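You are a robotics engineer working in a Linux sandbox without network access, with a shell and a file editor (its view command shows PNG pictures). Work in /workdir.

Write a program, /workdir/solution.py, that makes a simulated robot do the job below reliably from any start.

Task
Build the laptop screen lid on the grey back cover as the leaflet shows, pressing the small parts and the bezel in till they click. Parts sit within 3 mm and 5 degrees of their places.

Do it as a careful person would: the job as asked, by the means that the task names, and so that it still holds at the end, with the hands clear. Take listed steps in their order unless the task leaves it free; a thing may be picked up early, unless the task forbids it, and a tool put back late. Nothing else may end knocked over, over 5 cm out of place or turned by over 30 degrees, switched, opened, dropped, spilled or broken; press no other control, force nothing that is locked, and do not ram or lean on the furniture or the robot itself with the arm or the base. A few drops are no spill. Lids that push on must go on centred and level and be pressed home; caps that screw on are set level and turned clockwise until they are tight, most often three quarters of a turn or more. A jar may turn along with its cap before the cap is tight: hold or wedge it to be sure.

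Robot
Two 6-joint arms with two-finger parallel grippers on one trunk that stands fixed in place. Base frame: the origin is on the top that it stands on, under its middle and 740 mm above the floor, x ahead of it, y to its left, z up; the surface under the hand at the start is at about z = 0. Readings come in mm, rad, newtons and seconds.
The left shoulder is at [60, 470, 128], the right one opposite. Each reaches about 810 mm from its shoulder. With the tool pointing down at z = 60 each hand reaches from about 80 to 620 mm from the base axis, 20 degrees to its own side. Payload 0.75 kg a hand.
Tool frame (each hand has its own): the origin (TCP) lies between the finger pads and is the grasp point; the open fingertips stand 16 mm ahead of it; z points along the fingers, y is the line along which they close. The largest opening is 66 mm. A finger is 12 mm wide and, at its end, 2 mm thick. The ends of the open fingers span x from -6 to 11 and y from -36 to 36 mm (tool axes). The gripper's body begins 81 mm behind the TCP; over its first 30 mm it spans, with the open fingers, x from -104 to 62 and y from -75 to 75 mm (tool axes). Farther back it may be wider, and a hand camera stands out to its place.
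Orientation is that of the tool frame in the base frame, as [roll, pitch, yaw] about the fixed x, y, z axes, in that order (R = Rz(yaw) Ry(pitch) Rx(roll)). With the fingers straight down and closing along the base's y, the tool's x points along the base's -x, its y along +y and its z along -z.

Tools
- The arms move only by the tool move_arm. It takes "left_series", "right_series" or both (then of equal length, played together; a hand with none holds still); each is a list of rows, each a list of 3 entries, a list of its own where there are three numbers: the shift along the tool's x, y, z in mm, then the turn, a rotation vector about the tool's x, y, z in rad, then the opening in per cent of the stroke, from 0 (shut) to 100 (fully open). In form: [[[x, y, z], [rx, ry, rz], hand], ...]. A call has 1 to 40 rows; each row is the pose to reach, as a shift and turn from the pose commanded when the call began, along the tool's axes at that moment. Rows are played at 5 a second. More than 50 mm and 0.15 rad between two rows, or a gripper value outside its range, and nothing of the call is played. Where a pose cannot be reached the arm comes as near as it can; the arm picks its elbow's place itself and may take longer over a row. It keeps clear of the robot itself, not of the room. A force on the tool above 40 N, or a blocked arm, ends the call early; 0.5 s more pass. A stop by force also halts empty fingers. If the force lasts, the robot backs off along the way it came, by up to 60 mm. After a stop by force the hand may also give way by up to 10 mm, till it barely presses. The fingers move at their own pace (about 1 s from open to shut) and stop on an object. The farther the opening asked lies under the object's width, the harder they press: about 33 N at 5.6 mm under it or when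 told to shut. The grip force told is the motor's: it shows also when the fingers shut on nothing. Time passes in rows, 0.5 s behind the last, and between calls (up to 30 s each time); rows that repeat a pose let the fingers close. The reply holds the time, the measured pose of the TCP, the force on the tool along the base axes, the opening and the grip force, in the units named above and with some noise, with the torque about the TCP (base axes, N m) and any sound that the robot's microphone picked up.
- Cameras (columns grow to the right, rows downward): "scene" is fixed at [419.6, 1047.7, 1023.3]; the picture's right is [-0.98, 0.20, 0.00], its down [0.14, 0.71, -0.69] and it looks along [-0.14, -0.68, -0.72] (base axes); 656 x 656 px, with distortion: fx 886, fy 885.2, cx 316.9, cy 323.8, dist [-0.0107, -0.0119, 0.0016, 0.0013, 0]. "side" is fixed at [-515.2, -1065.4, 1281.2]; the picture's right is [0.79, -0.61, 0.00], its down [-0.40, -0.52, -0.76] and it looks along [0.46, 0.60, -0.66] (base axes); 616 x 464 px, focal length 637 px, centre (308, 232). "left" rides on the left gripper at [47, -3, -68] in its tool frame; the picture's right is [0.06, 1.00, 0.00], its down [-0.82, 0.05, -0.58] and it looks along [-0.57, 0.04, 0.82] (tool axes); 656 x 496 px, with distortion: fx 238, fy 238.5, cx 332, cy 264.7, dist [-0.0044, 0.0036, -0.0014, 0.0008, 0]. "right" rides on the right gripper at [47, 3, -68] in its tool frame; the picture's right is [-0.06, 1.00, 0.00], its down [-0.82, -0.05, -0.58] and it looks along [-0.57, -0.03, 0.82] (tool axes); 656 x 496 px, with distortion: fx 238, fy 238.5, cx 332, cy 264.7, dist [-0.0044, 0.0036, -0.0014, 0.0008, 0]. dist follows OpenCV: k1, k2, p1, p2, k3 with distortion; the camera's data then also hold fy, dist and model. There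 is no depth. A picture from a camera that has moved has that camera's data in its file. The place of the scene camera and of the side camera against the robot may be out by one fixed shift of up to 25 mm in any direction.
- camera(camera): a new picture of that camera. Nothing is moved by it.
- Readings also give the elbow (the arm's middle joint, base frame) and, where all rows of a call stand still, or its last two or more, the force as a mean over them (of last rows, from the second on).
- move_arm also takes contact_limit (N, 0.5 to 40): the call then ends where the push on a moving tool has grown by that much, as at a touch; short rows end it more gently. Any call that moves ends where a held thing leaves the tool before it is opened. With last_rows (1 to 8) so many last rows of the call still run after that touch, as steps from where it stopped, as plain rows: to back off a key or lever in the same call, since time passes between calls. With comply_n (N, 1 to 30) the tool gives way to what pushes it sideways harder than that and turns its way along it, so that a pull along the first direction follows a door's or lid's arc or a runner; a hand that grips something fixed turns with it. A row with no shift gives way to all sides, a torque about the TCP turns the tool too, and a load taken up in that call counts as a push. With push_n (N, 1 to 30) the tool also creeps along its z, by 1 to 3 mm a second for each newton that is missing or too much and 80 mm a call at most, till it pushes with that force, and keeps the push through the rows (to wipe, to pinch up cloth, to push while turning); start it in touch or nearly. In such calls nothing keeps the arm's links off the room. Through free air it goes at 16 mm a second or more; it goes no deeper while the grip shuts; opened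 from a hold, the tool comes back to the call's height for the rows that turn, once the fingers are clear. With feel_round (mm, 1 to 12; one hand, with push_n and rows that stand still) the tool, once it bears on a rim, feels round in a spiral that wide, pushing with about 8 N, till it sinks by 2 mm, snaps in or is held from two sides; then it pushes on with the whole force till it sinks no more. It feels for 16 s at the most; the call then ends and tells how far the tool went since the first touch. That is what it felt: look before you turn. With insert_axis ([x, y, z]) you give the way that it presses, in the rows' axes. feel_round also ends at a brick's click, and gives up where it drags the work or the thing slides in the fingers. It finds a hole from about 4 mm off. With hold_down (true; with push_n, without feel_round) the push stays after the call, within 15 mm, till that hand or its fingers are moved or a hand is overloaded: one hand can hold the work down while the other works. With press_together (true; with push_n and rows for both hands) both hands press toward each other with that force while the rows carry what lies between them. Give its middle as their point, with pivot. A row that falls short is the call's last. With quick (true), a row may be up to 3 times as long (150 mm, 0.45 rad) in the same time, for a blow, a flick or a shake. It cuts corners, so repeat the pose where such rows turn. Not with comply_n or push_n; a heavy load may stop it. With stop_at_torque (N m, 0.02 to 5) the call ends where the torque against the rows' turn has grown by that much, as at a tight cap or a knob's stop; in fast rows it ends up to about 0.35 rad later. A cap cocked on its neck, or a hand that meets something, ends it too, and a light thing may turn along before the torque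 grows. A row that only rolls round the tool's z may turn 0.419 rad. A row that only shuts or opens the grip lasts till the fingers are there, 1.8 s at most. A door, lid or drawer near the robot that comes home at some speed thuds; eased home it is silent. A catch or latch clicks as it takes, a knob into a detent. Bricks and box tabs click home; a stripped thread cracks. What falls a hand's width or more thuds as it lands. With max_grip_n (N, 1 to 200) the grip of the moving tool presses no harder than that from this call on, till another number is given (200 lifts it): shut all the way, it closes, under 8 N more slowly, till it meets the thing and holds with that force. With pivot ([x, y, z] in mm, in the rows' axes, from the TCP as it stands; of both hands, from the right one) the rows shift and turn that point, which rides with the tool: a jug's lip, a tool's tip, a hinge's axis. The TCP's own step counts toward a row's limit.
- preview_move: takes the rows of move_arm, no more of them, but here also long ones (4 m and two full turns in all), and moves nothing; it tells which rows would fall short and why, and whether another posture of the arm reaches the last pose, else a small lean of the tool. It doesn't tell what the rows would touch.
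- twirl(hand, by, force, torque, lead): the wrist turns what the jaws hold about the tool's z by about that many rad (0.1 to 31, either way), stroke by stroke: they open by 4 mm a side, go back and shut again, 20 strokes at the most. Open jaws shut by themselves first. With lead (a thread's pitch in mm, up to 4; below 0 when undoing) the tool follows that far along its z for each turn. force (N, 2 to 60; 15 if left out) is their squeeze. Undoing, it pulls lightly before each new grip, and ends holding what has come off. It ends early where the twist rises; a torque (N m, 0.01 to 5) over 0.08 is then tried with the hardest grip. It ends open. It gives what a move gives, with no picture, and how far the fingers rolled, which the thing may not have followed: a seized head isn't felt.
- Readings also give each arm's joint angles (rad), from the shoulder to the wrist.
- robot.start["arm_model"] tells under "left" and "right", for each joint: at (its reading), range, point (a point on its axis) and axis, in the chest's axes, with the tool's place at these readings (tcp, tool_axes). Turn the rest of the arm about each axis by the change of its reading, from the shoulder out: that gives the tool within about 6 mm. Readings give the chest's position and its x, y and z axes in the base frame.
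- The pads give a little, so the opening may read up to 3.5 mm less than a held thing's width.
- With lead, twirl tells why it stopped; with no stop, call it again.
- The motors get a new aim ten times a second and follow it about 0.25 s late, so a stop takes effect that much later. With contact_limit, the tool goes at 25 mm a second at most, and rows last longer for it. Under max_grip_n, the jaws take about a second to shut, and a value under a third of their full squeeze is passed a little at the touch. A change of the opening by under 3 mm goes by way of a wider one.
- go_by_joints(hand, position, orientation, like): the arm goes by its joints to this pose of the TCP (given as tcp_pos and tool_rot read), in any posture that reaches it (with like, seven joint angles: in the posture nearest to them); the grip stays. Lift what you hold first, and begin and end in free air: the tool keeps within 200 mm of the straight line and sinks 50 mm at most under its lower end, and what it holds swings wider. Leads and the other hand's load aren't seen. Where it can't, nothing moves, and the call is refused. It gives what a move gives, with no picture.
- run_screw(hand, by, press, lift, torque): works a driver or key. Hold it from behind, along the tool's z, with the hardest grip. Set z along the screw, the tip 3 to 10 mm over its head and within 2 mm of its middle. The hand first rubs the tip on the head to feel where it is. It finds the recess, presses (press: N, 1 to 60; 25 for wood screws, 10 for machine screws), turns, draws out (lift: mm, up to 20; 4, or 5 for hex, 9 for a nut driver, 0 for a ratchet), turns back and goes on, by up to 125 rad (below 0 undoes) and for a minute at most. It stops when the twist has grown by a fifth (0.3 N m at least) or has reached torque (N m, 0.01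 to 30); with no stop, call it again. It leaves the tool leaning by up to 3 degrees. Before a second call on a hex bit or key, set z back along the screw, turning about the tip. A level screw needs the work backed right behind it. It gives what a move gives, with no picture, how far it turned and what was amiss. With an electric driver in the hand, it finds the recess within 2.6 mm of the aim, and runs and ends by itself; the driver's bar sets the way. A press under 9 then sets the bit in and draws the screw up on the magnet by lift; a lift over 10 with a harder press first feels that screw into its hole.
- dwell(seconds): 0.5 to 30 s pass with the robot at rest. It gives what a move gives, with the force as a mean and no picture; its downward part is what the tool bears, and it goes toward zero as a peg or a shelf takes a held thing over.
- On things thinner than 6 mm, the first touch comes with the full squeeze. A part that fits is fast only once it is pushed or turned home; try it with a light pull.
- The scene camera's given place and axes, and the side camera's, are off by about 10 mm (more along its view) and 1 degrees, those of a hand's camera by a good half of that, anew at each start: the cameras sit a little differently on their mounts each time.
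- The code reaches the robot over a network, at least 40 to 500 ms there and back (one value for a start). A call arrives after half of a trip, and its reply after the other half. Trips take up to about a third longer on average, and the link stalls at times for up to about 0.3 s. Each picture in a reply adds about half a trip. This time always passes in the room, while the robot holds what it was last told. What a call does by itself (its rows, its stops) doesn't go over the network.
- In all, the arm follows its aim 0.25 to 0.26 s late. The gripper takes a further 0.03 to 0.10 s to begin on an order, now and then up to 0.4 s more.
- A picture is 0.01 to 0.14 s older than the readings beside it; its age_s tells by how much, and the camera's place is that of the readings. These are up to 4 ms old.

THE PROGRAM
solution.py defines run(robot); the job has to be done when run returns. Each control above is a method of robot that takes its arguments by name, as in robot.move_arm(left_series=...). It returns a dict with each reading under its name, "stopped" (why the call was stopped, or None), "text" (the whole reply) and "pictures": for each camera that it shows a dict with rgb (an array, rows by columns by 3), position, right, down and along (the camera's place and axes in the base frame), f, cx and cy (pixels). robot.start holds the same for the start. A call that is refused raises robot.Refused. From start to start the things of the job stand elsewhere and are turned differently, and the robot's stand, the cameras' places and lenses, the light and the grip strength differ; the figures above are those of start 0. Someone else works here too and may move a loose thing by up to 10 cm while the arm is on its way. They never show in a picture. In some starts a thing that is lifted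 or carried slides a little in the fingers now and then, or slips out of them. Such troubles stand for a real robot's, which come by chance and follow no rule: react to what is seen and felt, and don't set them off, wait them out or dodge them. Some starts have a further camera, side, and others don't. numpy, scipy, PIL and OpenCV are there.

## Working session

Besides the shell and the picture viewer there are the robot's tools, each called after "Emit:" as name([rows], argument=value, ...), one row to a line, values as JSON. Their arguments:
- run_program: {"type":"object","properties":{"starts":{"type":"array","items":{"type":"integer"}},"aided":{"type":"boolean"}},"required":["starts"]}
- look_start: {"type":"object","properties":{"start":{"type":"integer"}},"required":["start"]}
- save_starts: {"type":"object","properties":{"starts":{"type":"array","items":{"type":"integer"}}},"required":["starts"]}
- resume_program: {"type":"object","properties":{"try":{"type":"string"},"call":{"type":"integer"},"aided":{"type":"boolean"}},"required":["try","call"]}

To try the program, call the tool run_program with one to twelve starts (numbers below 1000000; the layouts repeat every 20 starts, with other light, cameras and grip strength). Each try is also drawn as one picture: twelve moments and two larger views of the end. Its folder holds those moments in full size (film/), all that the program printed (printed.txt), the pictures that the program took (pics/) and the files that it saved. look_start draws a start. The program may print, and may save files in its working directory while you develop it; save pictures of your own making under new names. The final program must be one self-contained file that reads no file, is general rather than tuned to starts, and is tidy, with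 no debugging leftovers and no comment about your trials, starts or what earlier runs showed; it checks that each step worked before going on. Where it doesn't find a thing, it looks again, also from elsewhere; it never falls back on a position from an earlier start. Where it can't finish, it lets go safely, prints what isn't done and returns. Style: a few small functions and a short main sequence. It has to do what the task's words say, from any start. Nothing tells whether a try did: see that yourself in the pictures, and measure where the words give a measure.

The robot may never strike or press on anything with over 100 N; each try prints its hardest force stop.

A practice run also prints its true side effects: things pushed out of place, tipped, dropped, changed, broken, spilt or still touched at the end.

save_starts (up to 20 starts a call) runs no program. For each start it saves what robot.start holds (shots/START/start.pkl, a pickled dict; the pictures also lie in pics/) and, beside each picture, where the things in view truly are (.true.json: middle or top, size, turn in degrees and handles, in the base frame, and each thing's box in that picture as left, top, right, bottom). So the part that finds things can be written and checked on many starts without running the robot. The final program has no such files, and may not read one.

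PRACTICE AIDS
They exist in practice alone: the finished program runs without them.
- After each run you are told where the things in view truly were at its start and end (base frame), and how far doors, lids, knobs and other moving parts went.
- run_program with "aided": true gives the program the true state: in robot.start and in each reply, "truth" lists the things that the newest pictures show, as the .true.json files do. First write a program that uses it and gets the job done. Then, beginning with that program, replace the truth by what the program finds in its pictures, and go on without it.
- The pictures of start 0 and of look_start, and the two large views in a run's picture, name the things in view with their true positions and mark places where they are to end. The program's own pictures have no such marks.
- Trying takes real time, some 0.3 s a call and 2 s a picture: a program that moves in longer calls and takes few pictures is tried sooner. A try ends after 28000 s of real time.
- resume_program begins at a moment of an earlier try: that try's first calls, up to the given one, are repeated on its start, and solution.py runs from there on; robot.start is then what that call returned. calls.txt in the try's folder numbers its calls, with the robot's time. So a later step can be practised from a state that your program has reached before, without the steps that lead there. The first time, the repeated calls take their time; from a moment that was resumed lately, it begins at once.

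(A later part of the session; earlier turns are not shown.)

View /workdir/view/sc0.png

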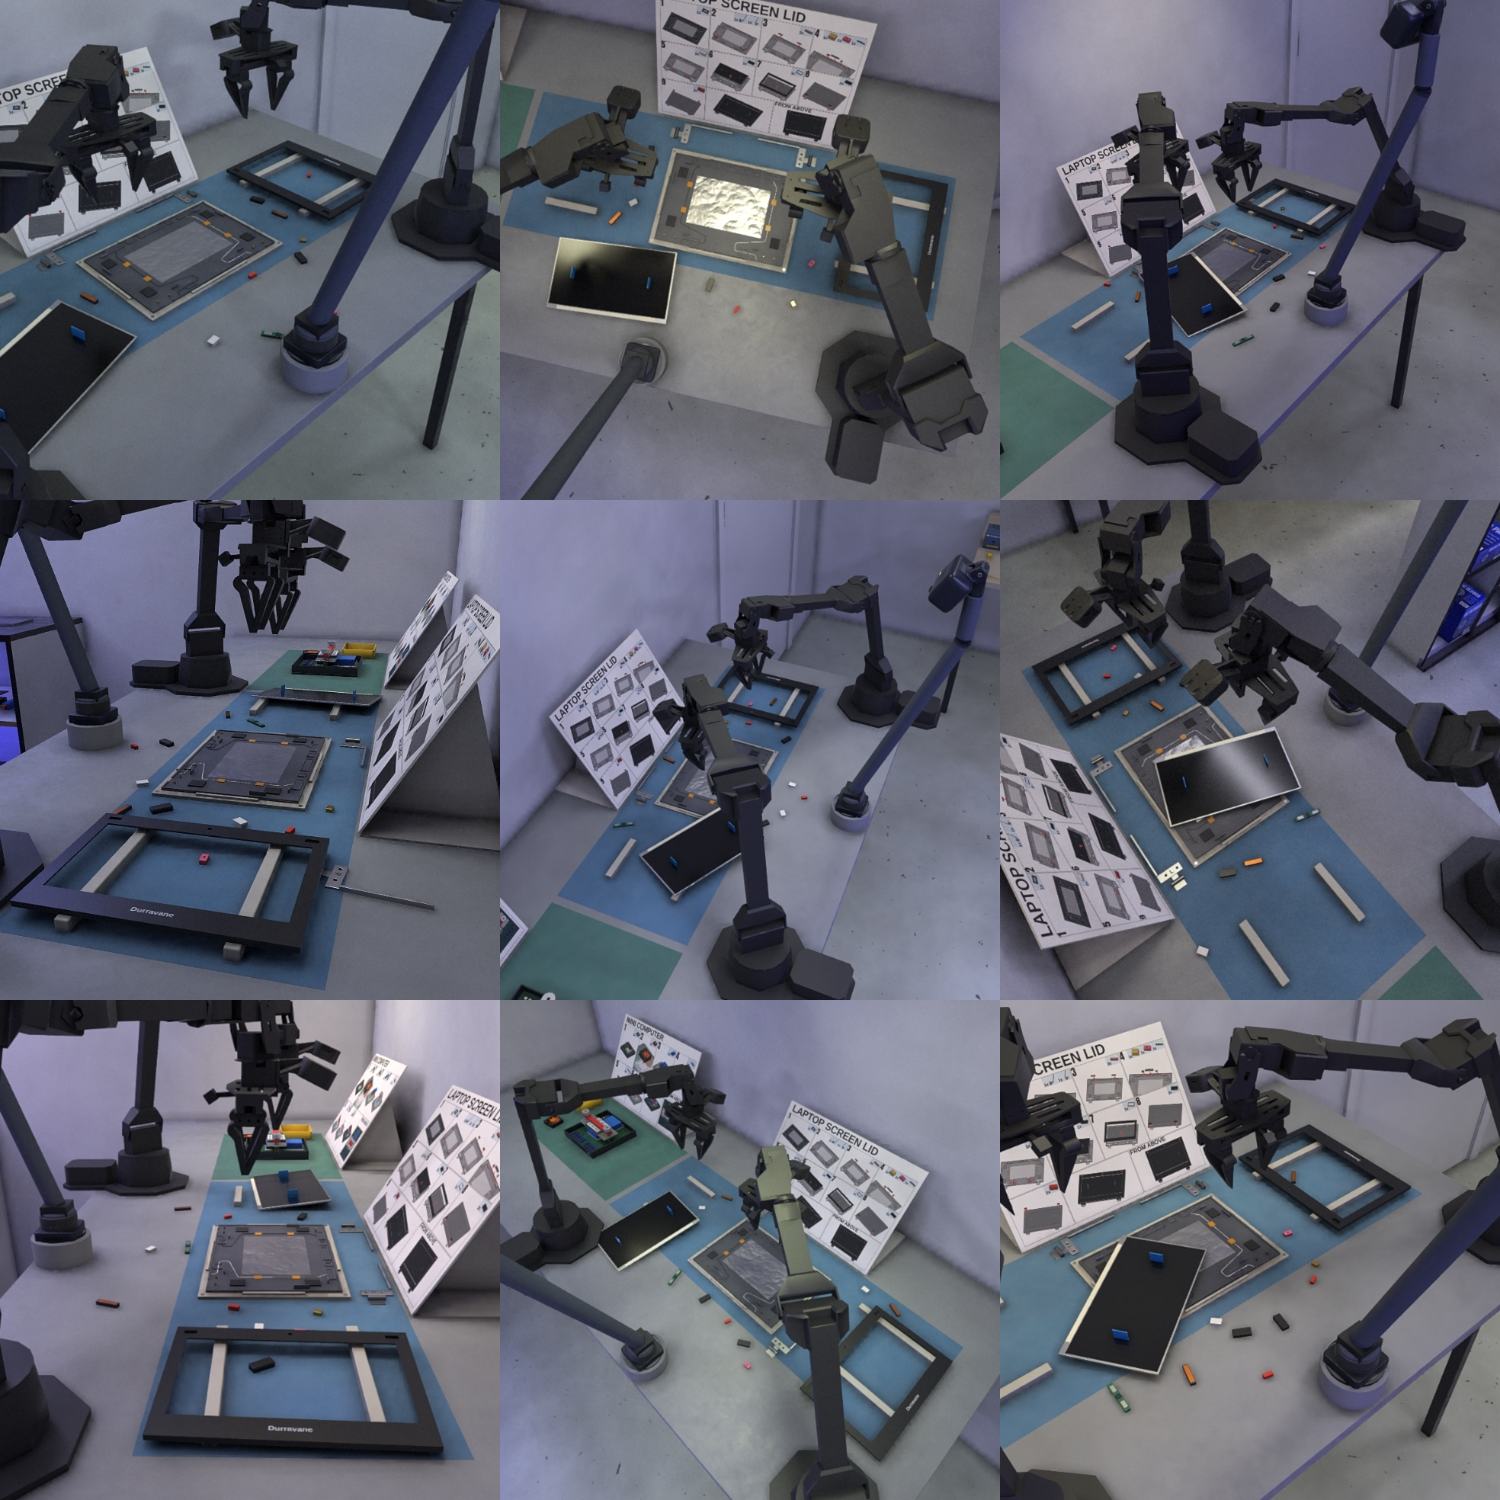

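```bash
cd /workdir; grep -ho '{"name": "[a-z ]*leaflet[^}]*}' shots/*/pics/*.true.json | head -5; grep -ho '"[a-z_]*":' shots/*/pics/*.true.json | sort | uniq -c
cat > solution.py <<'E'
import numpy as np, pickle
from scipy.spatial.transform import Rotation as Rot
DOWN = np.diag([-1.,1,-1])
class Arm:
    def __init__(s, robot, side):
        s.r=robot; s.side=side; s.read(robot.start)
        s.cp=s.p+[0,0,4]; s.cR=DOWN.copy(); s.open=100
    def read(s,o):
        s.o=o; s.p=np.array(o[s.side+'_tcp_pos']); s.R=Rot.from_euler('xyz',o[s.side+'_tool_rot']).as_matrix()
    def go(s,p,R=None,open=None,step=40,**kw):
        p=np.array(p,float); R=s.cR if R is None else R
        if open is not None: s.open=open
        d=s.cR.T@(p-s.cp); w=Rot.from_matrix(s.cR.T@R).as_rotvec()
        n=int(max(np.linalg.norm(d)/step,np.linalg.norm(w)/.13))+1
        rows=[[list(d*k/n),list(w*k/n),s.open] for k in range(1,n+1)]
        rows+=rows[-1:]*2
        o=s.r.move_arm(**{s.side+'_series':rows},**kw); s.read(o); s.cp=p; s.cR=R
        print(s.side,'cmd',p,'err',np.round(s.p-p,1),np.round(np.degrees(Rot.from_matrix(s.R@R.T).as_rotvec()),2),o['stopped'],list(o['pictures']),o[s.side+'_force'])
        return o
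def ori(yaw=0,pitch=0):
    return Rot.from_euler('z',yaw,degrees=True).as_matrix()@Rot.from_euler('y',pitch,degrees=True).as_matrix()@DOWN
def run(robot):
    print([a for a in dir(robot) if not a.startswith('_')])
    print(robot.start.get('truth'))
    L=Arm(robot,'left'); R=Arm(robot,'right')
    o=R.go([300,-400,250])
    print(o['text']); print(o.keys())
    for z,x in ((300,590),(220,545),(140,500)):
        for y in (50,-50,-150,-230):
            L.go([x,y,z],ori(0,-20))
            robot.camera(camera='left')
    L.go([350,-100,200],ori(0,0)); robot.camera(camera='left')
    L.go([350,-100,120],ori(0,20)); robot.camera(camera='left')
    for x in (300,430):
        for y in (0,-100,-200):
            L.go([x,y,50],ori(0,20)); o=robot.camera(camera='left')
    print(o['text']); print(o.get('truth'))
E
```

```text
{"name": "screen lid leaflet", "centre": [601.0, 33.0, 133.0], "size": [420.0, 193.0, 265.0], "yaw": -90.0, "tilt": 0, "foot_top_z": [0.0, 265.0], "box": [77, 261, 336, 463]}
{"name": "screen lid leaflet", "centre": [601.0, 33.0, 133.0], "size": [420.0, 193.0, 265.0], "yaw": -90.0, "tilt": 0, "foot_top_z": [0.0, 265.0], "box": [271, 273, 597, 531]}
{"name": "screen lid leaflet", "centre": [601.0, 33.0, 133.0], "size": [420.0, 193.0, 265.0], "yaw": -90.0, "tilt": 0, "foot_top_z": [0.0, 265.0], "box": [-20, 13, 340, 339]}
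{"name": "screen lid leaflet", "centre": [601.0, 33.0, 133.0], "size": [420.0, 193.0, 265.0], "yaw": -90.0, "tilt": 0, "foot_top_z": [0.0, 265.0], "box": [0, 108, 162, 445]}
{"name": "screen lid leaflet", "centre": [649.0, -100.0, 133.0], "size": [420.0, 193.0, 265.0], "yaw": -90.0, "tilt": 0, "foot_top_z": [0.0, 265.0], "box": [71, 296, 331, 530]}
    947 "box":
   1276 "centre":
   1276 "foot_top_z":
   1276 "name":
   1276 "size":
     80 "things":
   1276 "tilt":
     80 "time_s":
   1276 "yaw":
```

Emit:
run_program(starts=[3], aided=true)

```text
start 3: the program ran to its end; ended at 36 s after 41 calls; force stops 0; side effects: none; picture: runs/003_start3/film.png
truly, at the start (base frame, mm): new display panel middle [152.0, 114.0, 15.0], turned -85.0 degrees; left lid hinge middle [518.0, 0.0, 5.0], turned -180.0 degrees; hinge cap middle [456.0, 103.0, 4.0], turned 6.0 degrees; copper aerial middle [288.0, 143.0, 3.0], turned 151.0 degrees; white wire clip middle [332.0, 112.0, 3.0], turned 129.0 degrees; right lid hinge middle [518.0, -200.0, 5.0], turned 0.0 degrees; hinge cap middle [188.0, -98.0, 4.0], turned -7.0 degrees; copper aerial middle [385.0, -459.0, 3.0], turned -127.0 degrees; white wire clip middle [516.0, -307.0, 3.0], turned -41.0 degrees; pink microphone middle [284.0, -307.0, 3.0], turned 148.0 degrees; gold lid catch middle [188.0, -285.0, 3.0], turned 40.0 degrees; new black bezel middle [378.0, -465.0, 17.0], turned 0.0 degrees; red bumper middle [375.0, 114.0, 4.0], turned -65.0 degrees; red bumper middle [149.0, -168.0, 4.0], turned 156.0 degrees; grey back cover middle [363.0, -100.0, 11.0], turned -90.0 degrees; screen lid leaflet middle [649.0, -100.0, 133.0], turned -90.0 degrees
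truly, at the end (base frame, mm): new display panel middle [140.0, 209.0, 11.0], turned -85.0 degrees; left lid hinge middle [518.0, 0.0, 5.0], turned -180.0 degrees; hinge cap middle [456.0, 103.0, 4.0], turned 6.0 degrees; copper aerial middle [288.0, 143.0, 3.0], turned 151.0 degrees; white wire clip middle [332.0, 112.0, 3.0], turned 129.0 degrees; right lid hinge middle [518.0, -200.0, 5.0], turned 0.0 degrees; hinge cap middle [188.0, -98.0, 4.0], turned -7.0 degrees; copper aerial middle [385.0, -459.0, 3.0], turned -127.0 degrees; white wire clip middle [516.0, -307.0, 3.0], turned -41.0 degrees; green webcam board middle [146.0, 39.0, 3.0], turned -72.0 degrees; pink microphone middle [284.0, -307.0, 3.0], turned 148.0 degrees; gold lid catch middle [188.0, -285.0, 3.0], turned 40.0 degrees; new black bezel middle [378.0, -465.0, 17.0], turned 0.0 degrees; red bumper middle [149.0, -168.0, 4.0], turned 156.0 degrees; grey back cover middle [363.0, -100.0, 11.0], turned -90.0 degrees
t cmd [430.   0.  50.] err [-227.   304.1  -13. ] [ 0.23 14.21 -0.09] None [] [1.9, -1.3, -1.3]
left cmd [ 430. -100.   50.] err [-227.4  309.3  -12.2] [ 0.33 14.03 -0.46] None [] [-1.7, 2.4, 1.3]
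left cmd [ 430. -200.   50.] err [-227.3  309.2  -14.1] [ 0.45 13.92 -0.31] None [] [-1.6, 4.6, -0.1]
taken
[{'name': 'new display panel', 'centre': [140.0, 209.0, 11.0], 'size': [268.0, 158.0, 22.0], 'yaw': -85.0, 'tilt': 0, 'foot_top_z': [0.0, 22.0]}, {'name': 'left lid hinge', 'centre': [518.0, 0.0, 5.0], 'size': [48.0, 141.0, 9.0], 'yaw': -180.0, 'tilt': 0, 'foot_top_z': [0.0, 9.0]}, {'name': 'hinge cap', 'centre': [456.0, 103.0, 4.0], 'size': [30.0, 13.0, 8.0], 'yaw': 6.0, 'tilt': 0, 'foot_top_z': [0.0, 8.0]}, {'name': 'copper aerial', 'centre': [288.0, 143.0, 3.0], 'size': [36.0, 9.0, 6.0], 'yaw': 151.0, 'tilt': 0, 'foot_top_z': [0.0, 6.0]}, {'name': 'white wire clip', 'centre': [332.0, 112.0, 3.0], 'size': [18.0, 12.0, 7.0], 'yaw': 129.0, 'tilt': 0, 'foot_top_z': [0.0, 7.0]}, {'name': 'right lid hinge', 'centre': [518.0, -200.0, 5.0], 'size': [48.0, 141.0, 9.0], 'yaw': 0.0, 'tilt': 0, 'foot_top_z': [0.0, 9.0]}, {'name': 'hinge cap', 'centre': [188.0, -98.0, 4.0], 'size': [30.0, 13.0, 8.0], 'yaw': -7.0, 'tilt': 0, 'foot_top_z': [0.0, 8.0]}, {'name': 'copper aerial', 'centre': [385.0, -459.0, 3.0], 'size': [36.0, 9.0, 6.0], 'yaw': -127.0, 'tilt': 0, 'foot_top_z': [0.0, 6.0]}, {'name': 'white wire clip', 'centre': [516.0, -307.0, 3.0], 'size': [18.0, 12.0, 7.0], 'yaw': -41.0, 'tilt': 0, 'foot_top_z': [0.0, 7.0]}, {'name': 'green webcam board', 'centre': [146.0, 39.0, 3.0], 'size': [54.0, 9.0, 6.0], 'yaw': -72.0, 'tilt': 0, 'foot_top_z': [0.0, 6.0]}, {'name': 'pink microphone', 'centre': [284.0, -307.0, 3.0], 'size': [16.0, 9.0, 6.0], 'yaw': 148.0, 'tilt': 0, 'foot_top_z': [0.0, 6.0]}, {'name': 'gold lid catch', 'centre': [188.0, -285.0, 3.0], 'size': [12.0, 9.0, 6.0], 'yaw': 40.0, 'tilt': 0, 'foot_top_z': [0.0, 6.0]}, {'name': 'new black bezel', 'centre': [378.0, -465.0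, 17.0], 'size': [290.0, 205.0, 9.0], 'yaw': 0.0, 'tilt': 0, 'foot_top_z': [12.0, 21.0]}, {'name': 'red bumper', 'centre': [375.0, 114.0, 4.0], 'size': [16.0, 7.0, 8.0], 'yaw': -65.0, 'tilt': 0, 'foot_top_z': [0.0, 8.0]}, {'name': 'red bumper', 'centre': [149.0, -168.0, 4.0], 'size': [16.0, 7.0, 8.0], 'yaw': 156.0, 'tilt': 0, 'foot_top_z': [0.0, 8.0]}, {'name': 'grey back cover', 'centre': [363.0, -100.0, 11.0], 'size': [290.0, 205.0, 10.0], 'yaw': -90.0, 'tilt': 0, 'foot_top_z': [6.0, 16.0]}]
```

```bash
cd /workdir; cut -c1-400 runs/003_start3/printed.txt; ls runs/003_start3 runs/003_start3/*/; cut -c1-200 runs/003_start3/calls.txt | head -20
```

```text
['Refused', 'start']
[{'name': 'new display panel', 'centre': [152.0, 114.0, 15.0], 'size': [268.0, 158.0, 22.0], 'yaw': -85.0, 'tilt': 2, 'foot_top_z': [0.0, 30.0]}, {'name': 'left lid hinge', 'centre': [518.0, 0.0, 5.0], 'size': [48.0, 141.0, 9.0], 'yaw': -180.0, 'tilt': 0, 'foot_top_z': [0.0, 9.0]}, {'name': 'hinge cap', 'centre': [456.0, 103.0, 4.0], 'size': [30.0, 13.0, 8.0], 'yaw': 6.0, 'tilt': 0, 'foot_top_z': 
right cmd [ 300. -400.  250.] err [ 0.1  1.3 -2.4] [-0.38  0.92  0.09] None [] [3.3, 1.2, 1.7]
t: 1.8
left_tcp_pos: [340.5, 89.8, 208.7]
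left_tool_rot: [3.128, -0.012, 3.135]
left_force: [0.2, 0.6, 0.3]
left_mean force: [-0.07, -0.38, -0.3]
left_wrist_torque: [-0.05, -0.04, 0.04]
left_width: 65.9
left_grasp_force: 0.0
left_joint angles: [0.934, 0.426, 0.0, 1.04, 0.002, 1.696, 0.927]
left_elbow: [166.0, 327.1, 377.0]
right_tcp_pos: [300.1, -398.7, 247.6]
right_tool_rot: [-3.135, -0.016, -3.14]
right_force: [3.3, 1.2, 1.7]
right_mean force: [2.69, 1.41, 1.86]
right_wrist_torque: [-0.05, 0.03, -0.03]
right_width: 65.9
right_grasp_force: 0.0
right_joint angles: [0.29, -0.344, 0.0, 1.859, -0.002, 1.646, 0.286]
right_elbow: [17.1, -483.1, 431.0]
right joints allow a turn about the tool's z of: [2.618, -3.316]
chest position: [0.1, 0.1, 128.0]
chest axes: [[1.0, 0.0, 0.0], [0.0, 1.0, 0.0], [0.0, 0.0, 1.0]]
dict_keys(['stopped', 'text', 't', 'left_tcp_pos', 'left_tool_rot', 'left_force', 'left_mean force', 'left_wrist_torque', 'left_width', 'left_grasp_force', 'left_joint angles', 'left_elbow', 'right_tcp_pos', 'right_tool_rot', 'right_force', 'right_mean force', 'right_wrist_torque', 'right_width', 'right_grasp_force', 'right_joint angles', 'right_elbow', "right joints allow a turn about the tool's 
left cmd [590.  50. 300.] err [-171.9   27.7  -62.7] [ 1.03 14.67 -0.15] None [] [-2.3, 1.6, 0.0]
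left cmd [590. -50. 300.] err [-171.2  126.9  -62.2] [ 0.81 14.5  -0.2 ] None [] [-1.1, -0.1, 1.3]
left cmd [ 590. -150.  300.] err [-170.4  226.3  -65.4] [ 1.05 14.61 -0.27] None [] [1.1, -0.8, -0.1]
left cmd [ 590. -230.  300.] err [-169.2  304.7  -71.6] [ 1.35 14.78 -0.32] None [] [1.4, -0.1, -1.3]
left cmd [545.  50. 220.] err [-191.4  303.3  -50.8] [ 0.3  14.79 -0.26] None [] [4.4, -1.3, 0.3]
left cmd [545. -50. 220.] err [-194.9  307.4  -49.1] [ 0.38 14.5  -0.48] None [] [-2.2, 2.5, -1.5]
left cmd [ 545. -150.  220.] err [-194.9  308.2  -49. ] [ 0.68 14.5  -0.53] None [] [-3.3, 3.4, -1.4]
left cmd [ 545. -230.  220.] err [-193.8  305.7  -50.1] [ 0.92 14.38 -0.65] None [] [-3.2, 5.2, -0.6]
left cmd [500.  50. 140.] err [-208.1  304.4  -33.6] [ 0.38 14.5  -0.42] None [] [2.9, -2.3, 0.1]
left cmd [500. -50. 140.] err [-211.7  308.   -34.2] [ 0.43 14.38 -0.41] None [] [-2.5, 2.4, -1.1]
left cmd [ 500. -150.  140.] err [-210.7  309.2  -35.3] [ 0.65 14.32 -0.35] None [] [-1.5, 3.3, -1.3]
left cmd [ 500. -230.  140.] err [-213.3  311.6  -36.6] [ 0.89 14.27 -0.42] None [] [-2.5, 4.8, -1.0]
left cmd [ 350. -100.  200.] err [-188.2  305.1   -0.9] [ 0.93 13.81 -0.48] None [] [1.0, -3.6, 0.9]
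left cmd [ 350. -100.  120.] err [-208.7  306.2    5.9] [ 0.24 13.52 -0.53] None [] [-0.4, -1.3, 1.9]
left cmd [300.   0.  50.] err [-223.7  306.4   17.9] [ 0.55 13.92 -0.37] None [] [2.0, -2.4, 0.3]
left cmd [ 300. -100.   50.] err [-223.8  310.9   17.2] [ 0.45 13.8  -0.31] None [] [-0.6, 3.7, -0.2]
left cmd [ 300. -200.   50.] err [-223.8  310.8   16.1] [ 0.55 13.57 -0.36] None [] [-1.3, 3.9, 0.0]
left cmd [430.   0.  50.] err [-227.   304.1  -13. ] [ 0.23 14.21 -0.09] None [] [1.9, -1.3, -1.3]
left cmd [ 430. -100.   50.] err [-227.4  309.3  -12.2] [ 0.33 14.03 -0.46] None [] [-1.7, 2.4, 1.3]
left cmd [ 430. -200.   50.] err [-227.3  309.2  -14.1] [ 0.45 13.92 -0.31] None [] [-1.6, 4.6, -0.1]
taken
[{'name': 'new display panel', 'centre': [140.0, 209.0, 11.0], 'size': [268.0, 158.0, 22.0], 'yaw': -85.0, 'tilt': 0, 'foot_top_z': [0.0, 22.0]}, {'name': 'left lid hinge', 'centre': [518.0, 0.0, 5.0], 'size': [48.0, 141.0, 9.0], 'yaw': -180.0, 'tilt': 0, 'foot_top_z': [0.0, 9.0]}, {'name': 'hinge cap', 'centre': [456.0, 103.0, 4.0], 'size': [30.0, 13.0, 8.0], 'yaw': 6.0, 'tilt': 0, 'foot_top_z': 
runs/003_start3:
calls.txt
film
film.png
pics
printed.txt
solution.py

runs/003_start3/film/:
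00_0s.png
01_6s.png
02_6s.png
03_12s.png
04_18s.png
05_18s.png
06_23s.png
07_23s.png
08_28s.png
09_34s.png
10_34s.png
11_36s.png

runs/003_start3/pics/:
000_left.json
000_left.png
000_right.json
000_right.png
000_scene.json
000_scene.png
000_side.json
000_side.png
003_left.json
003_left.png
005_left.json
005_left.png
007_left.json
007_left.png
010_left.json
010_left.png
012_left.json
012_left.png
014_left.json
014_left.png
017_left.json
017_left.png
019_left.json
019_left.png
021_left.json
021_left.png
024_left.json
024_left.png
026_left.json
026_left.png
028_left.json
028_left.png
031_left.json
031_left.png
033_left.json
033_left.png
035_left.json
035_left.png
038_left.json
038_left.png
040_left.json
040_left.png
042_left.json
042_left.png
045_left.json
045_left.png
047_left.json
047_left.png
1 1.8 s move_arm
2 3.0 s move_arm
3 3.1 s camera
4 3.9 s move_arm
5 4.0 s camera
6 4.8 s move_arm
7 4.8 s camera
8 5.6 s move_arm
9 5.7 s camera
10 8.5 s move_arm
11 8.6 s camera
12 10.2 s move_arm
13 10.2 s camera
14 11.8 s move_arm
15 11.9 s camera
16 13.3 s move_arm
17 13.3 s camera
18 15.9 s move_arm
19 16.0 s camera
20 17.6 s move_arm
```

View /workdir/runs/003_start3/film.png

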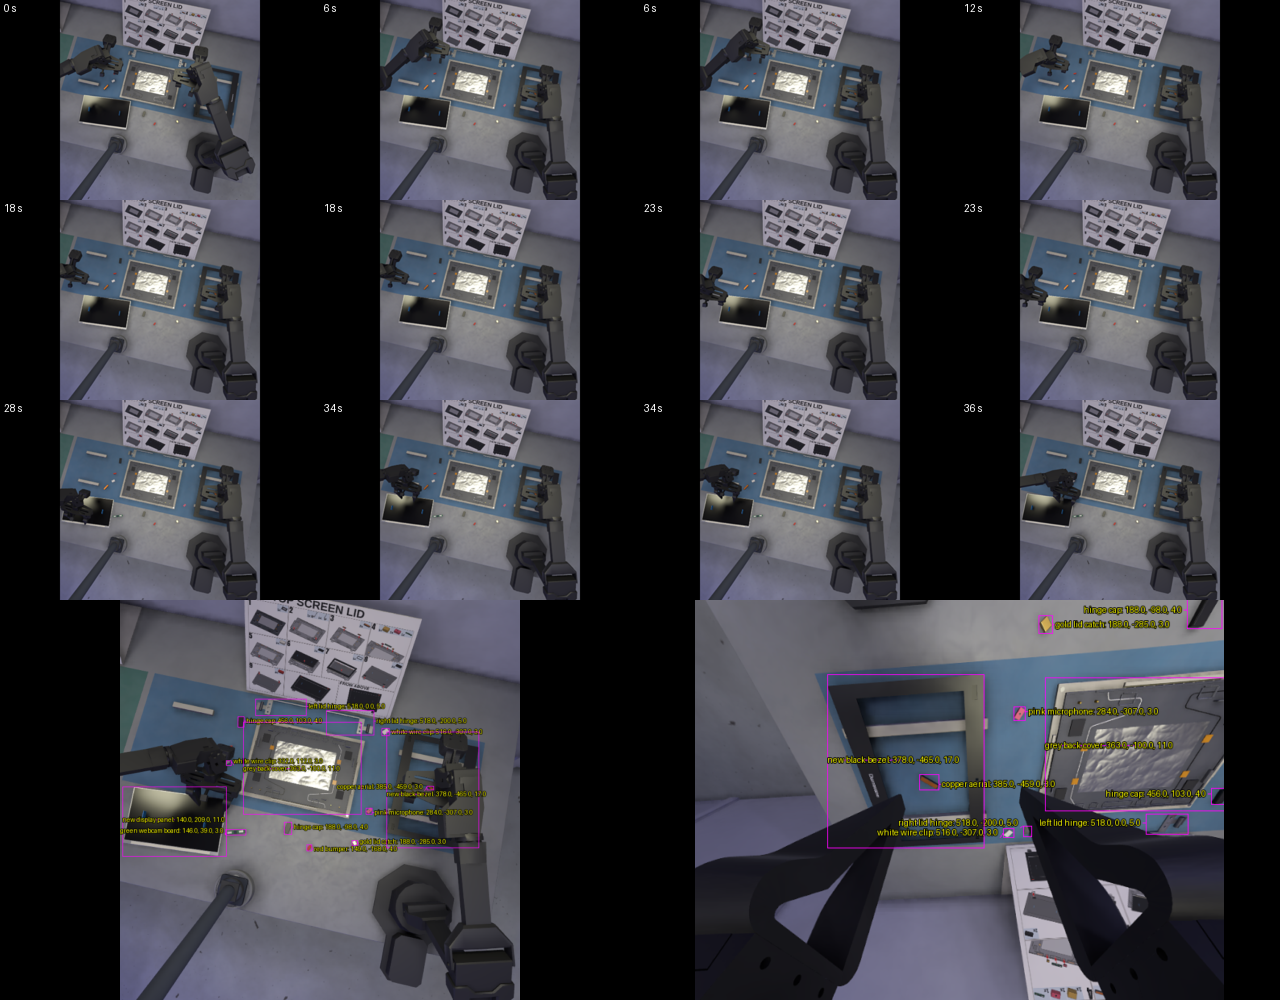

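```bash
cd /workdir; cat > dev/base0.py <<'E'
import numpy as np, pickle
from scipy.spatial.transform import Rotation as Rot
np.set_printoptions(suppress=True,precision=2,linewidth=200)
DOWN = np.diag([-1.,1,-1])
class Arm:
    def __init__(s, robot, side):
        s.r=robot; s.side=side; s.read(robot.start); s.open=100
    def read(s,o):
        s.o=o; s.p=np.array(o[s.side+'_tcp_pos']); s.R=Rot.from_euler('xyz',o[s.side+'_tool_rot']).as_matrix()
    def go(s,p,R=None,open=None,step=40,hold=2,quiet=False,**kw):
        p=np.array(p,float); R=s.R if R is None else R
        if open is not None: s.open=open
        d=s.R.T@(p-s.p); w=Rot.from_matrix(s.R.T@R).as_rotvec()
        n=int(max(np.linalg.norm(d)/step,np.linalg.norm(w)/.13))+1
        rows=[[list(d*k/n),list(w*k/n),s.open] for k in range(1,n+1)]
        rows+=rows[-1:]*hold
        o=s.r.move_arm(**{s.side+'_series':rows},**kw); s.read(o)
        if not quiet: print(s.side,'cmd',p,'err',np.round(s.p-p,1),np.round(np.degrees(Rot.from_matrix(s.R@R.T).as_rotvec()),2),o['stopped'],o[s.side+'_force'])
        return o
    def go2(s,p,R=None,**kw):
        s.go(p,R,**kw); return s.go(p,R,**kw)
    def pic(s): return s.r.camera(camera=s.side)['pictures'][s.side]
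def ori(yaw=0,pitch=0,roll=0):
    return Rot.from_euler('z',yaw,degrees=True).as_matrix()@Rot.from_euler('y',pitch,degrees=True).as_matrix()@DOWN@Rot.from_euler('z',roll,degrees=True).as_matrix()
E
cat dev/base0.py > solution.py; cat >> solution.py <<'E'
def run(robot):
    L=Arm(robot,'left'); R=Arm(robot,'right')
    L.go([300,400,250])
    for A,ys,sg in ((R,(-207,-102,0),1),(L,(107,2),-1)):
        for y in ys[:2]:
            for x in (250,330,400):
                A.go2([x,y*.8-10,55],ori(0,0)); A.pic()
        A.go2([350,-200*sg,200],ori(0,0)); A.pic()
        Rl=ori(0,-89,180)
        try:
            o=robot.go_by_joints(hand=A.side,position=[560,-200*sg,260],orientation=list(Rot.from_matrix(Rl).as_euler('xyz')));A.read(o); print(o['text'])
        except robot.Refused as e: print('ref',e); continue
        for z,x in ((225,612),(160,565),(100,520)):
            for y in ys:
                A.go2([x,y,z],ori(0,-89 if z>120 else -80,180)); A.pic()
        A.go([450,-350*sg,280])
E
```

```text
(no output)
```

Emit:
run_program(starts=[5], aided=true)

```text
start 5: the program ran to its end; ended at 104 s after 92 calls; force stops 2, the hardest at 50 N; side effects: none; picture: runs/004_start5/film.png
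truly, at the start (base frame, mm): new display panel middle [360.0, 388.0, 22.0], turned 171.0 degrees; left lid hinge middle [468.0, 51.0, 5.0], turned -180.0 degrees; hinge cap middle [134.0, 17.0, 4.0], turned 146.0 degrees; copper aerial middle [192.0, 222.0, 3.0], turned -72.0 degrees; white wire clip middle [170.0, -171.0, 3.0], turned 33.0 degrees; right lid hinge middle [523.0, -368.0, 5.0], turned -97.0 degrees; hinge cap middle [233.0, -249.0, 4.0], turned 41.0 degrees; copper aerial middle [182.0, -270.0, 3.0], turned 77.0 degrees; white wire clip middle [351.0, -264.0, 3.0], turned 142.0 degrees; green webcam board middle [263.0, 179.0, 3.0], turned -43.0 degrees; pink microphone middle [335.0, -365.0, 3.0], turned -87.0 degrees; gold lid catch middle [460.0, -194.0, 3.0], turned 77.0 degrees; new black bezel middle [328.0, -415.0, 17.0], turned 0.0 degrees; red bumper middle [86.0, -17.0, 4.0], turned -33.0 degrees; red bumper middle [419.0, -274.0, 4.0], turned 73.0 degrees; grey back cover middle [313.0, -50.0, 11.0], turned -90.0 degrees
truly, at the end (base frame, mm): new display panel middle [360.0, 388.0, 22.0], turned 171.0 degrees; left lid hinge middle [468.0, 51.0, 5.0], turned -180.0 degrees; hinge cap middle [134.0, 17.0, 4.0], turned 146.0 degrees; copper aerial middle [192.0, 222.0, 3.0], turned -72.0 degrees; white wire clip middle [170.0, -171.0, 3.0], turned 33.0 degrees; right lid hinge middle [523.0, -368.0, 5.0], turned -97.0 degrees; hinge cap middle [233.0, -249.0, 4.0], turned 41.0 degrees; copper aerial middle [182.0, -270.0, 3.0], turned 77.0 degrees; white wire clip middle [351.0, -264.0, 3.0], turned 142.0 degrees; green webcam board middle [263.0, 179.0, 3.0], turned -43.0 degrees; pink microphone middle [335.0, -365.0, 3.0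], turned -87.0 degrees; gold lid catch middle [460.0, -194.0, 3.0], turned 77.0 degrees; new black bezel middle [328.0, -415.0, 17.0], turned 0.0 degrees; red bumper middle [86.0, -17.0, 4.0], turned -33.0 degrees; red bumper middle [419.0, -274.0, 4.0], turned 73.0 degrees; screen lid leaflet middle [603.0, -60.0, 133.0], turned -90.0 degrees
400.   -8.4  55. ] err [-4.   0.6 -2.5] [ 0.26  0.23 -0.03] None [-5.9, 7.5, -0.9]
left cmd [400.   -8.4  55. ] err [-2.1 -2.2 -0.1] [ 0.26  0.17 -0.32] None [-5.6, 7.0, -1.3]
left cmd [350. 200. 200.] err [ 1.1 -0.3 -3.3] [-0.09  0.23  0.03] None [3.5, -3.8, 0.7]
left cmd [350. 200. 200.] err [ 0.1  0.4 -1.6] [-0.21  0.11  0.03] None [3.1, -2.1, 0.7]
t: 83.4
left_tcp_pos: [559.1, 197.5, 254.0]
left_tool_rot: [2.939, -1.538, 0.199]
left_force: [-0.8, -1.6, 1.8]
left_wrist_torque: [-0.04, -0.03, 0.1]
left_width: 66.0
left_grasp_force: 0.1
left_joint angles: [0.737, 0.278, 0.0, 1.78, -2.016, 0.836, -0.92]
left_elbow: [162.8, 376.2, 400.1]
right_tcp_pos: [453.8, -349.9, 277.8]
right_tool_rot: [-3.074, -1.396, -0.065]
right_force: [1.9, 1.4, -0.7]
right_wrist_torque: [0.02, 0.0, 0.03]
right_width: 66.0
right_grasp_force: 0.0
right_joint angles: [0.543, -0.346, 0.0, 2.32, -1.902, 0.564, -1.07]
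right_elbow: [21.2, -493.1, 429.9]
chest position: [0.1, 0.0, 128.1]
chest axes: [[1.0, 0.0, 0.0], [0.0, 1.0, 0.0], [0.0, 0.0, 1.0]]
left cmd [612. 107. 225.] err [ 1.9  8.4 -2.4] [0.88 0.19 0.6 ] None [-4.9, 6.1, 1.3]
left cmd [612. 107. 225.] err [ 1.9  1.5 -1.2] [ 0.47 -0.23  0.2 ] None [-4.8, 5.9, 1.5]
left cmd [612.   2. 225.] err [-1.2 -1.4 -0.3] [-0.06  0.08 -0.43] None [-7.2, 8.6, 1.2]
left cmd [612.   2. 225.] err [-0.4 -2.2 -0.4] [ 0.08  0.19 -0.2 ] None [-6.3, 8.0, 1.6]
left cmd [565. 107. 160.] err [ -2.7  -7.2 -15.2] [ 0.67  0.88 -0.2 ] None [3.6, -5.4, -1.7]
left cmd [565. 107. 160.] err [ 0.1  2.2 -0.9] [-0.05 -0.1   0.2 ] None [2.9, -4.5, -1.7]
left cmd [565.   2. 160.] err [ 1.2  1.5 12.8] [-0.73 -0.69  0.2 ] None [-4.2, 6.2, 0.9]
left cmd [565.   2. 160.] err [1.  1.2 3. ] [-0.2  -0.24 -0.09] None [-1.9, 4.5, 0.5]
left cmd [520. 107. 100.] err [ 4.6 -4.6  5.9] [-0.55 -0.75  0.24] None [5.6, -3.8, 4.2]
left cmd [520. 107. 100.] err [0.5 0.1 4. ] [-0.66 -0.12  0.02] None [4.8, -4.7, 5.5]
left cmd [520.   2. 100.] err [ 7.9 77.6  7.8] [ 5.74 -0.34  1.42] stopped in row 4 (left hand): the force on the tool passed its limit at 45 N (the readings are from after the stop); the commanded pose is now the measured one [-3.1, 1.5, 4.6]
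left cmd [520.   2. 100.] err [10.4 71.5  6.8] [10.21  0.79  1.71] stopped in row 3 (left hand): the force on the tool passed its limit at 50 N (the readings are from after the stop); the commanded pose is now the measured one [-0.4, -1.9, 2.6]
left cmd [450. 350. 280.] err [-2.3  1.7 -1.7] [-1.35 -0.29 -0.53] None [3.2, -1.7, -1.4]
```

```bash
cd /workdir; ls runs/004_start5/pics/*.png | xargs -n1 basename | tr '\n' ' '; cat > dev/mont.py <<'E'
import sys,cv2,numpy as np
def mont(ims,cols,w=None,names=None):
    out=[]
    for i,im in enumerate(ims):
        if w: im=cv2.resize(im,(w,int(im.shape[0]*w/im.shape[1])),interpolation=cv2.INTER_AREA if w<im.shape[1] else cv2.INTER_CUBIC)
        im=im.copy()
        if names: cv2.putText(im,names[i],(3,14),0,.5,(0,255,255),1)
        out.append(im)
    H=max(i.shape[0] for i in out);W=max(i.shape[1] for i in out)
    out=[cv2.copyMakeBorder(i,0,H-i.shape[0],0,W-i.shape[1],0) for i in out]
    while len(out)%cols: out.append(out[0]*0)
    return np.vstack([np.hstack(out[i:i+cols]) for i in range(0,len(out),cols)])
if __name__=='__main__':
    o,cols,w=sys.argv[1],int(sys.argv[2]),int(sys.argv[3]); fs=sys.argv[4:]
    cv2.imwrite(o,mont([cv2.imread(f) for f in fs],cols,w,[f.split('/')[-1][:-4] for f in fs]))
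E
python3 dev/mont.py view/a.png 4 380 $(ls runs/004_start5/pics/*_right.png | tail -n +2)
```

```text
000_left.png 000_right.png 000_scene.png 000_side.png 005_right.png 008_right.png 012_right.png 015_right.png 019_right.png 022_right.png 026_right.png 031_right.png 034_right.png 038_right.png 041_right.png 045_right.png 048_right.png 052_right.png 055_right.png 059_right.png 064_left.png 067_left.png 071_left.png 074_left.png 078_left.png 081_left.png 085_left.png 090_left.png 093_left.png 097_left.png 100_left.png 104_left.png 107_left.png 
```

View /workdir/view/a.png

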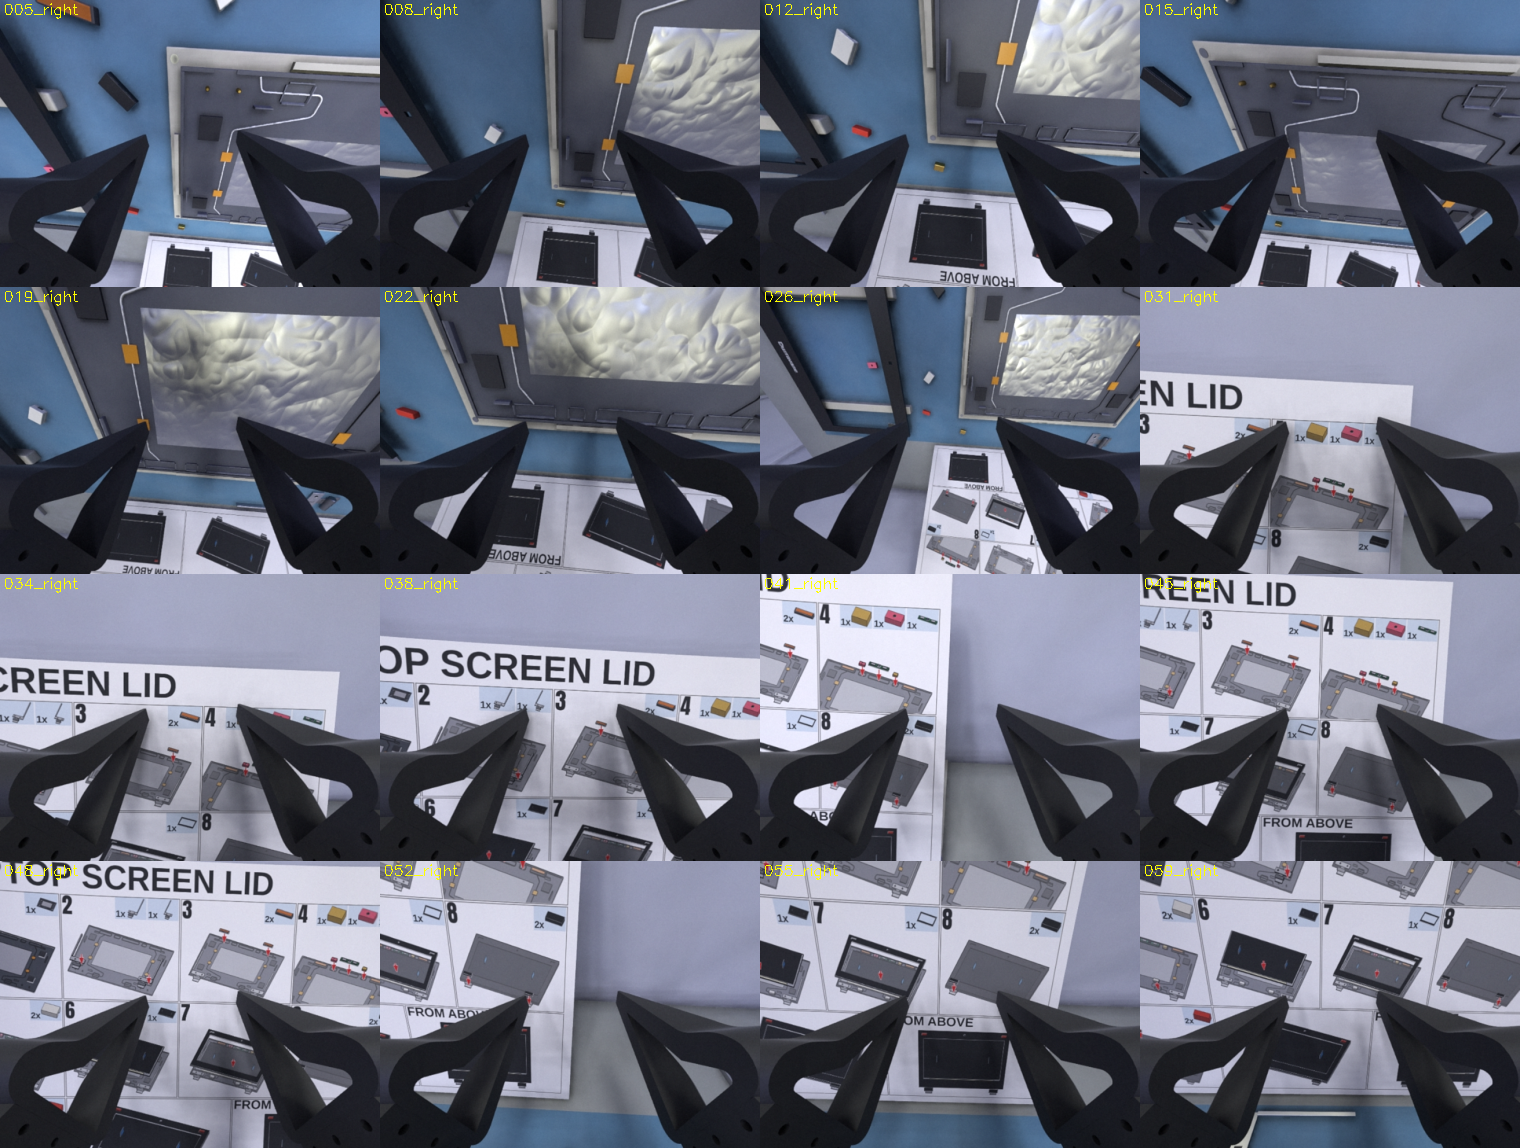

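```bash
cd /workdir; python3 -c "
import cv2,sys
sys.path.insert(0,'dev')
from mont import mont
P='runs/004_start5/pics/'
def c(n,x0,y0,x1,y1): return cv2.imread(P+n+'.png')[y0:y1,x0:x1]
ims=[c('048_right',95,50,315,250),c('048_right',305,55,525,255),c('041_right',95,45,315,245),c('059_right',85,55,325,265),c('055_right',80,65,320,275),c('052_right',100,65,340,275),c('055_right',250,260,450,420),c('012_right',230,330,430,490),c('022_right',330,330,540,480)]
cv2.imwrite('view/a.png',mont(ims,3,560))
"; python3 dev/mont.py view/b.png 2 656 runs/004_start5/pics/{097,104}_left.png
```

```text
(no output)
```

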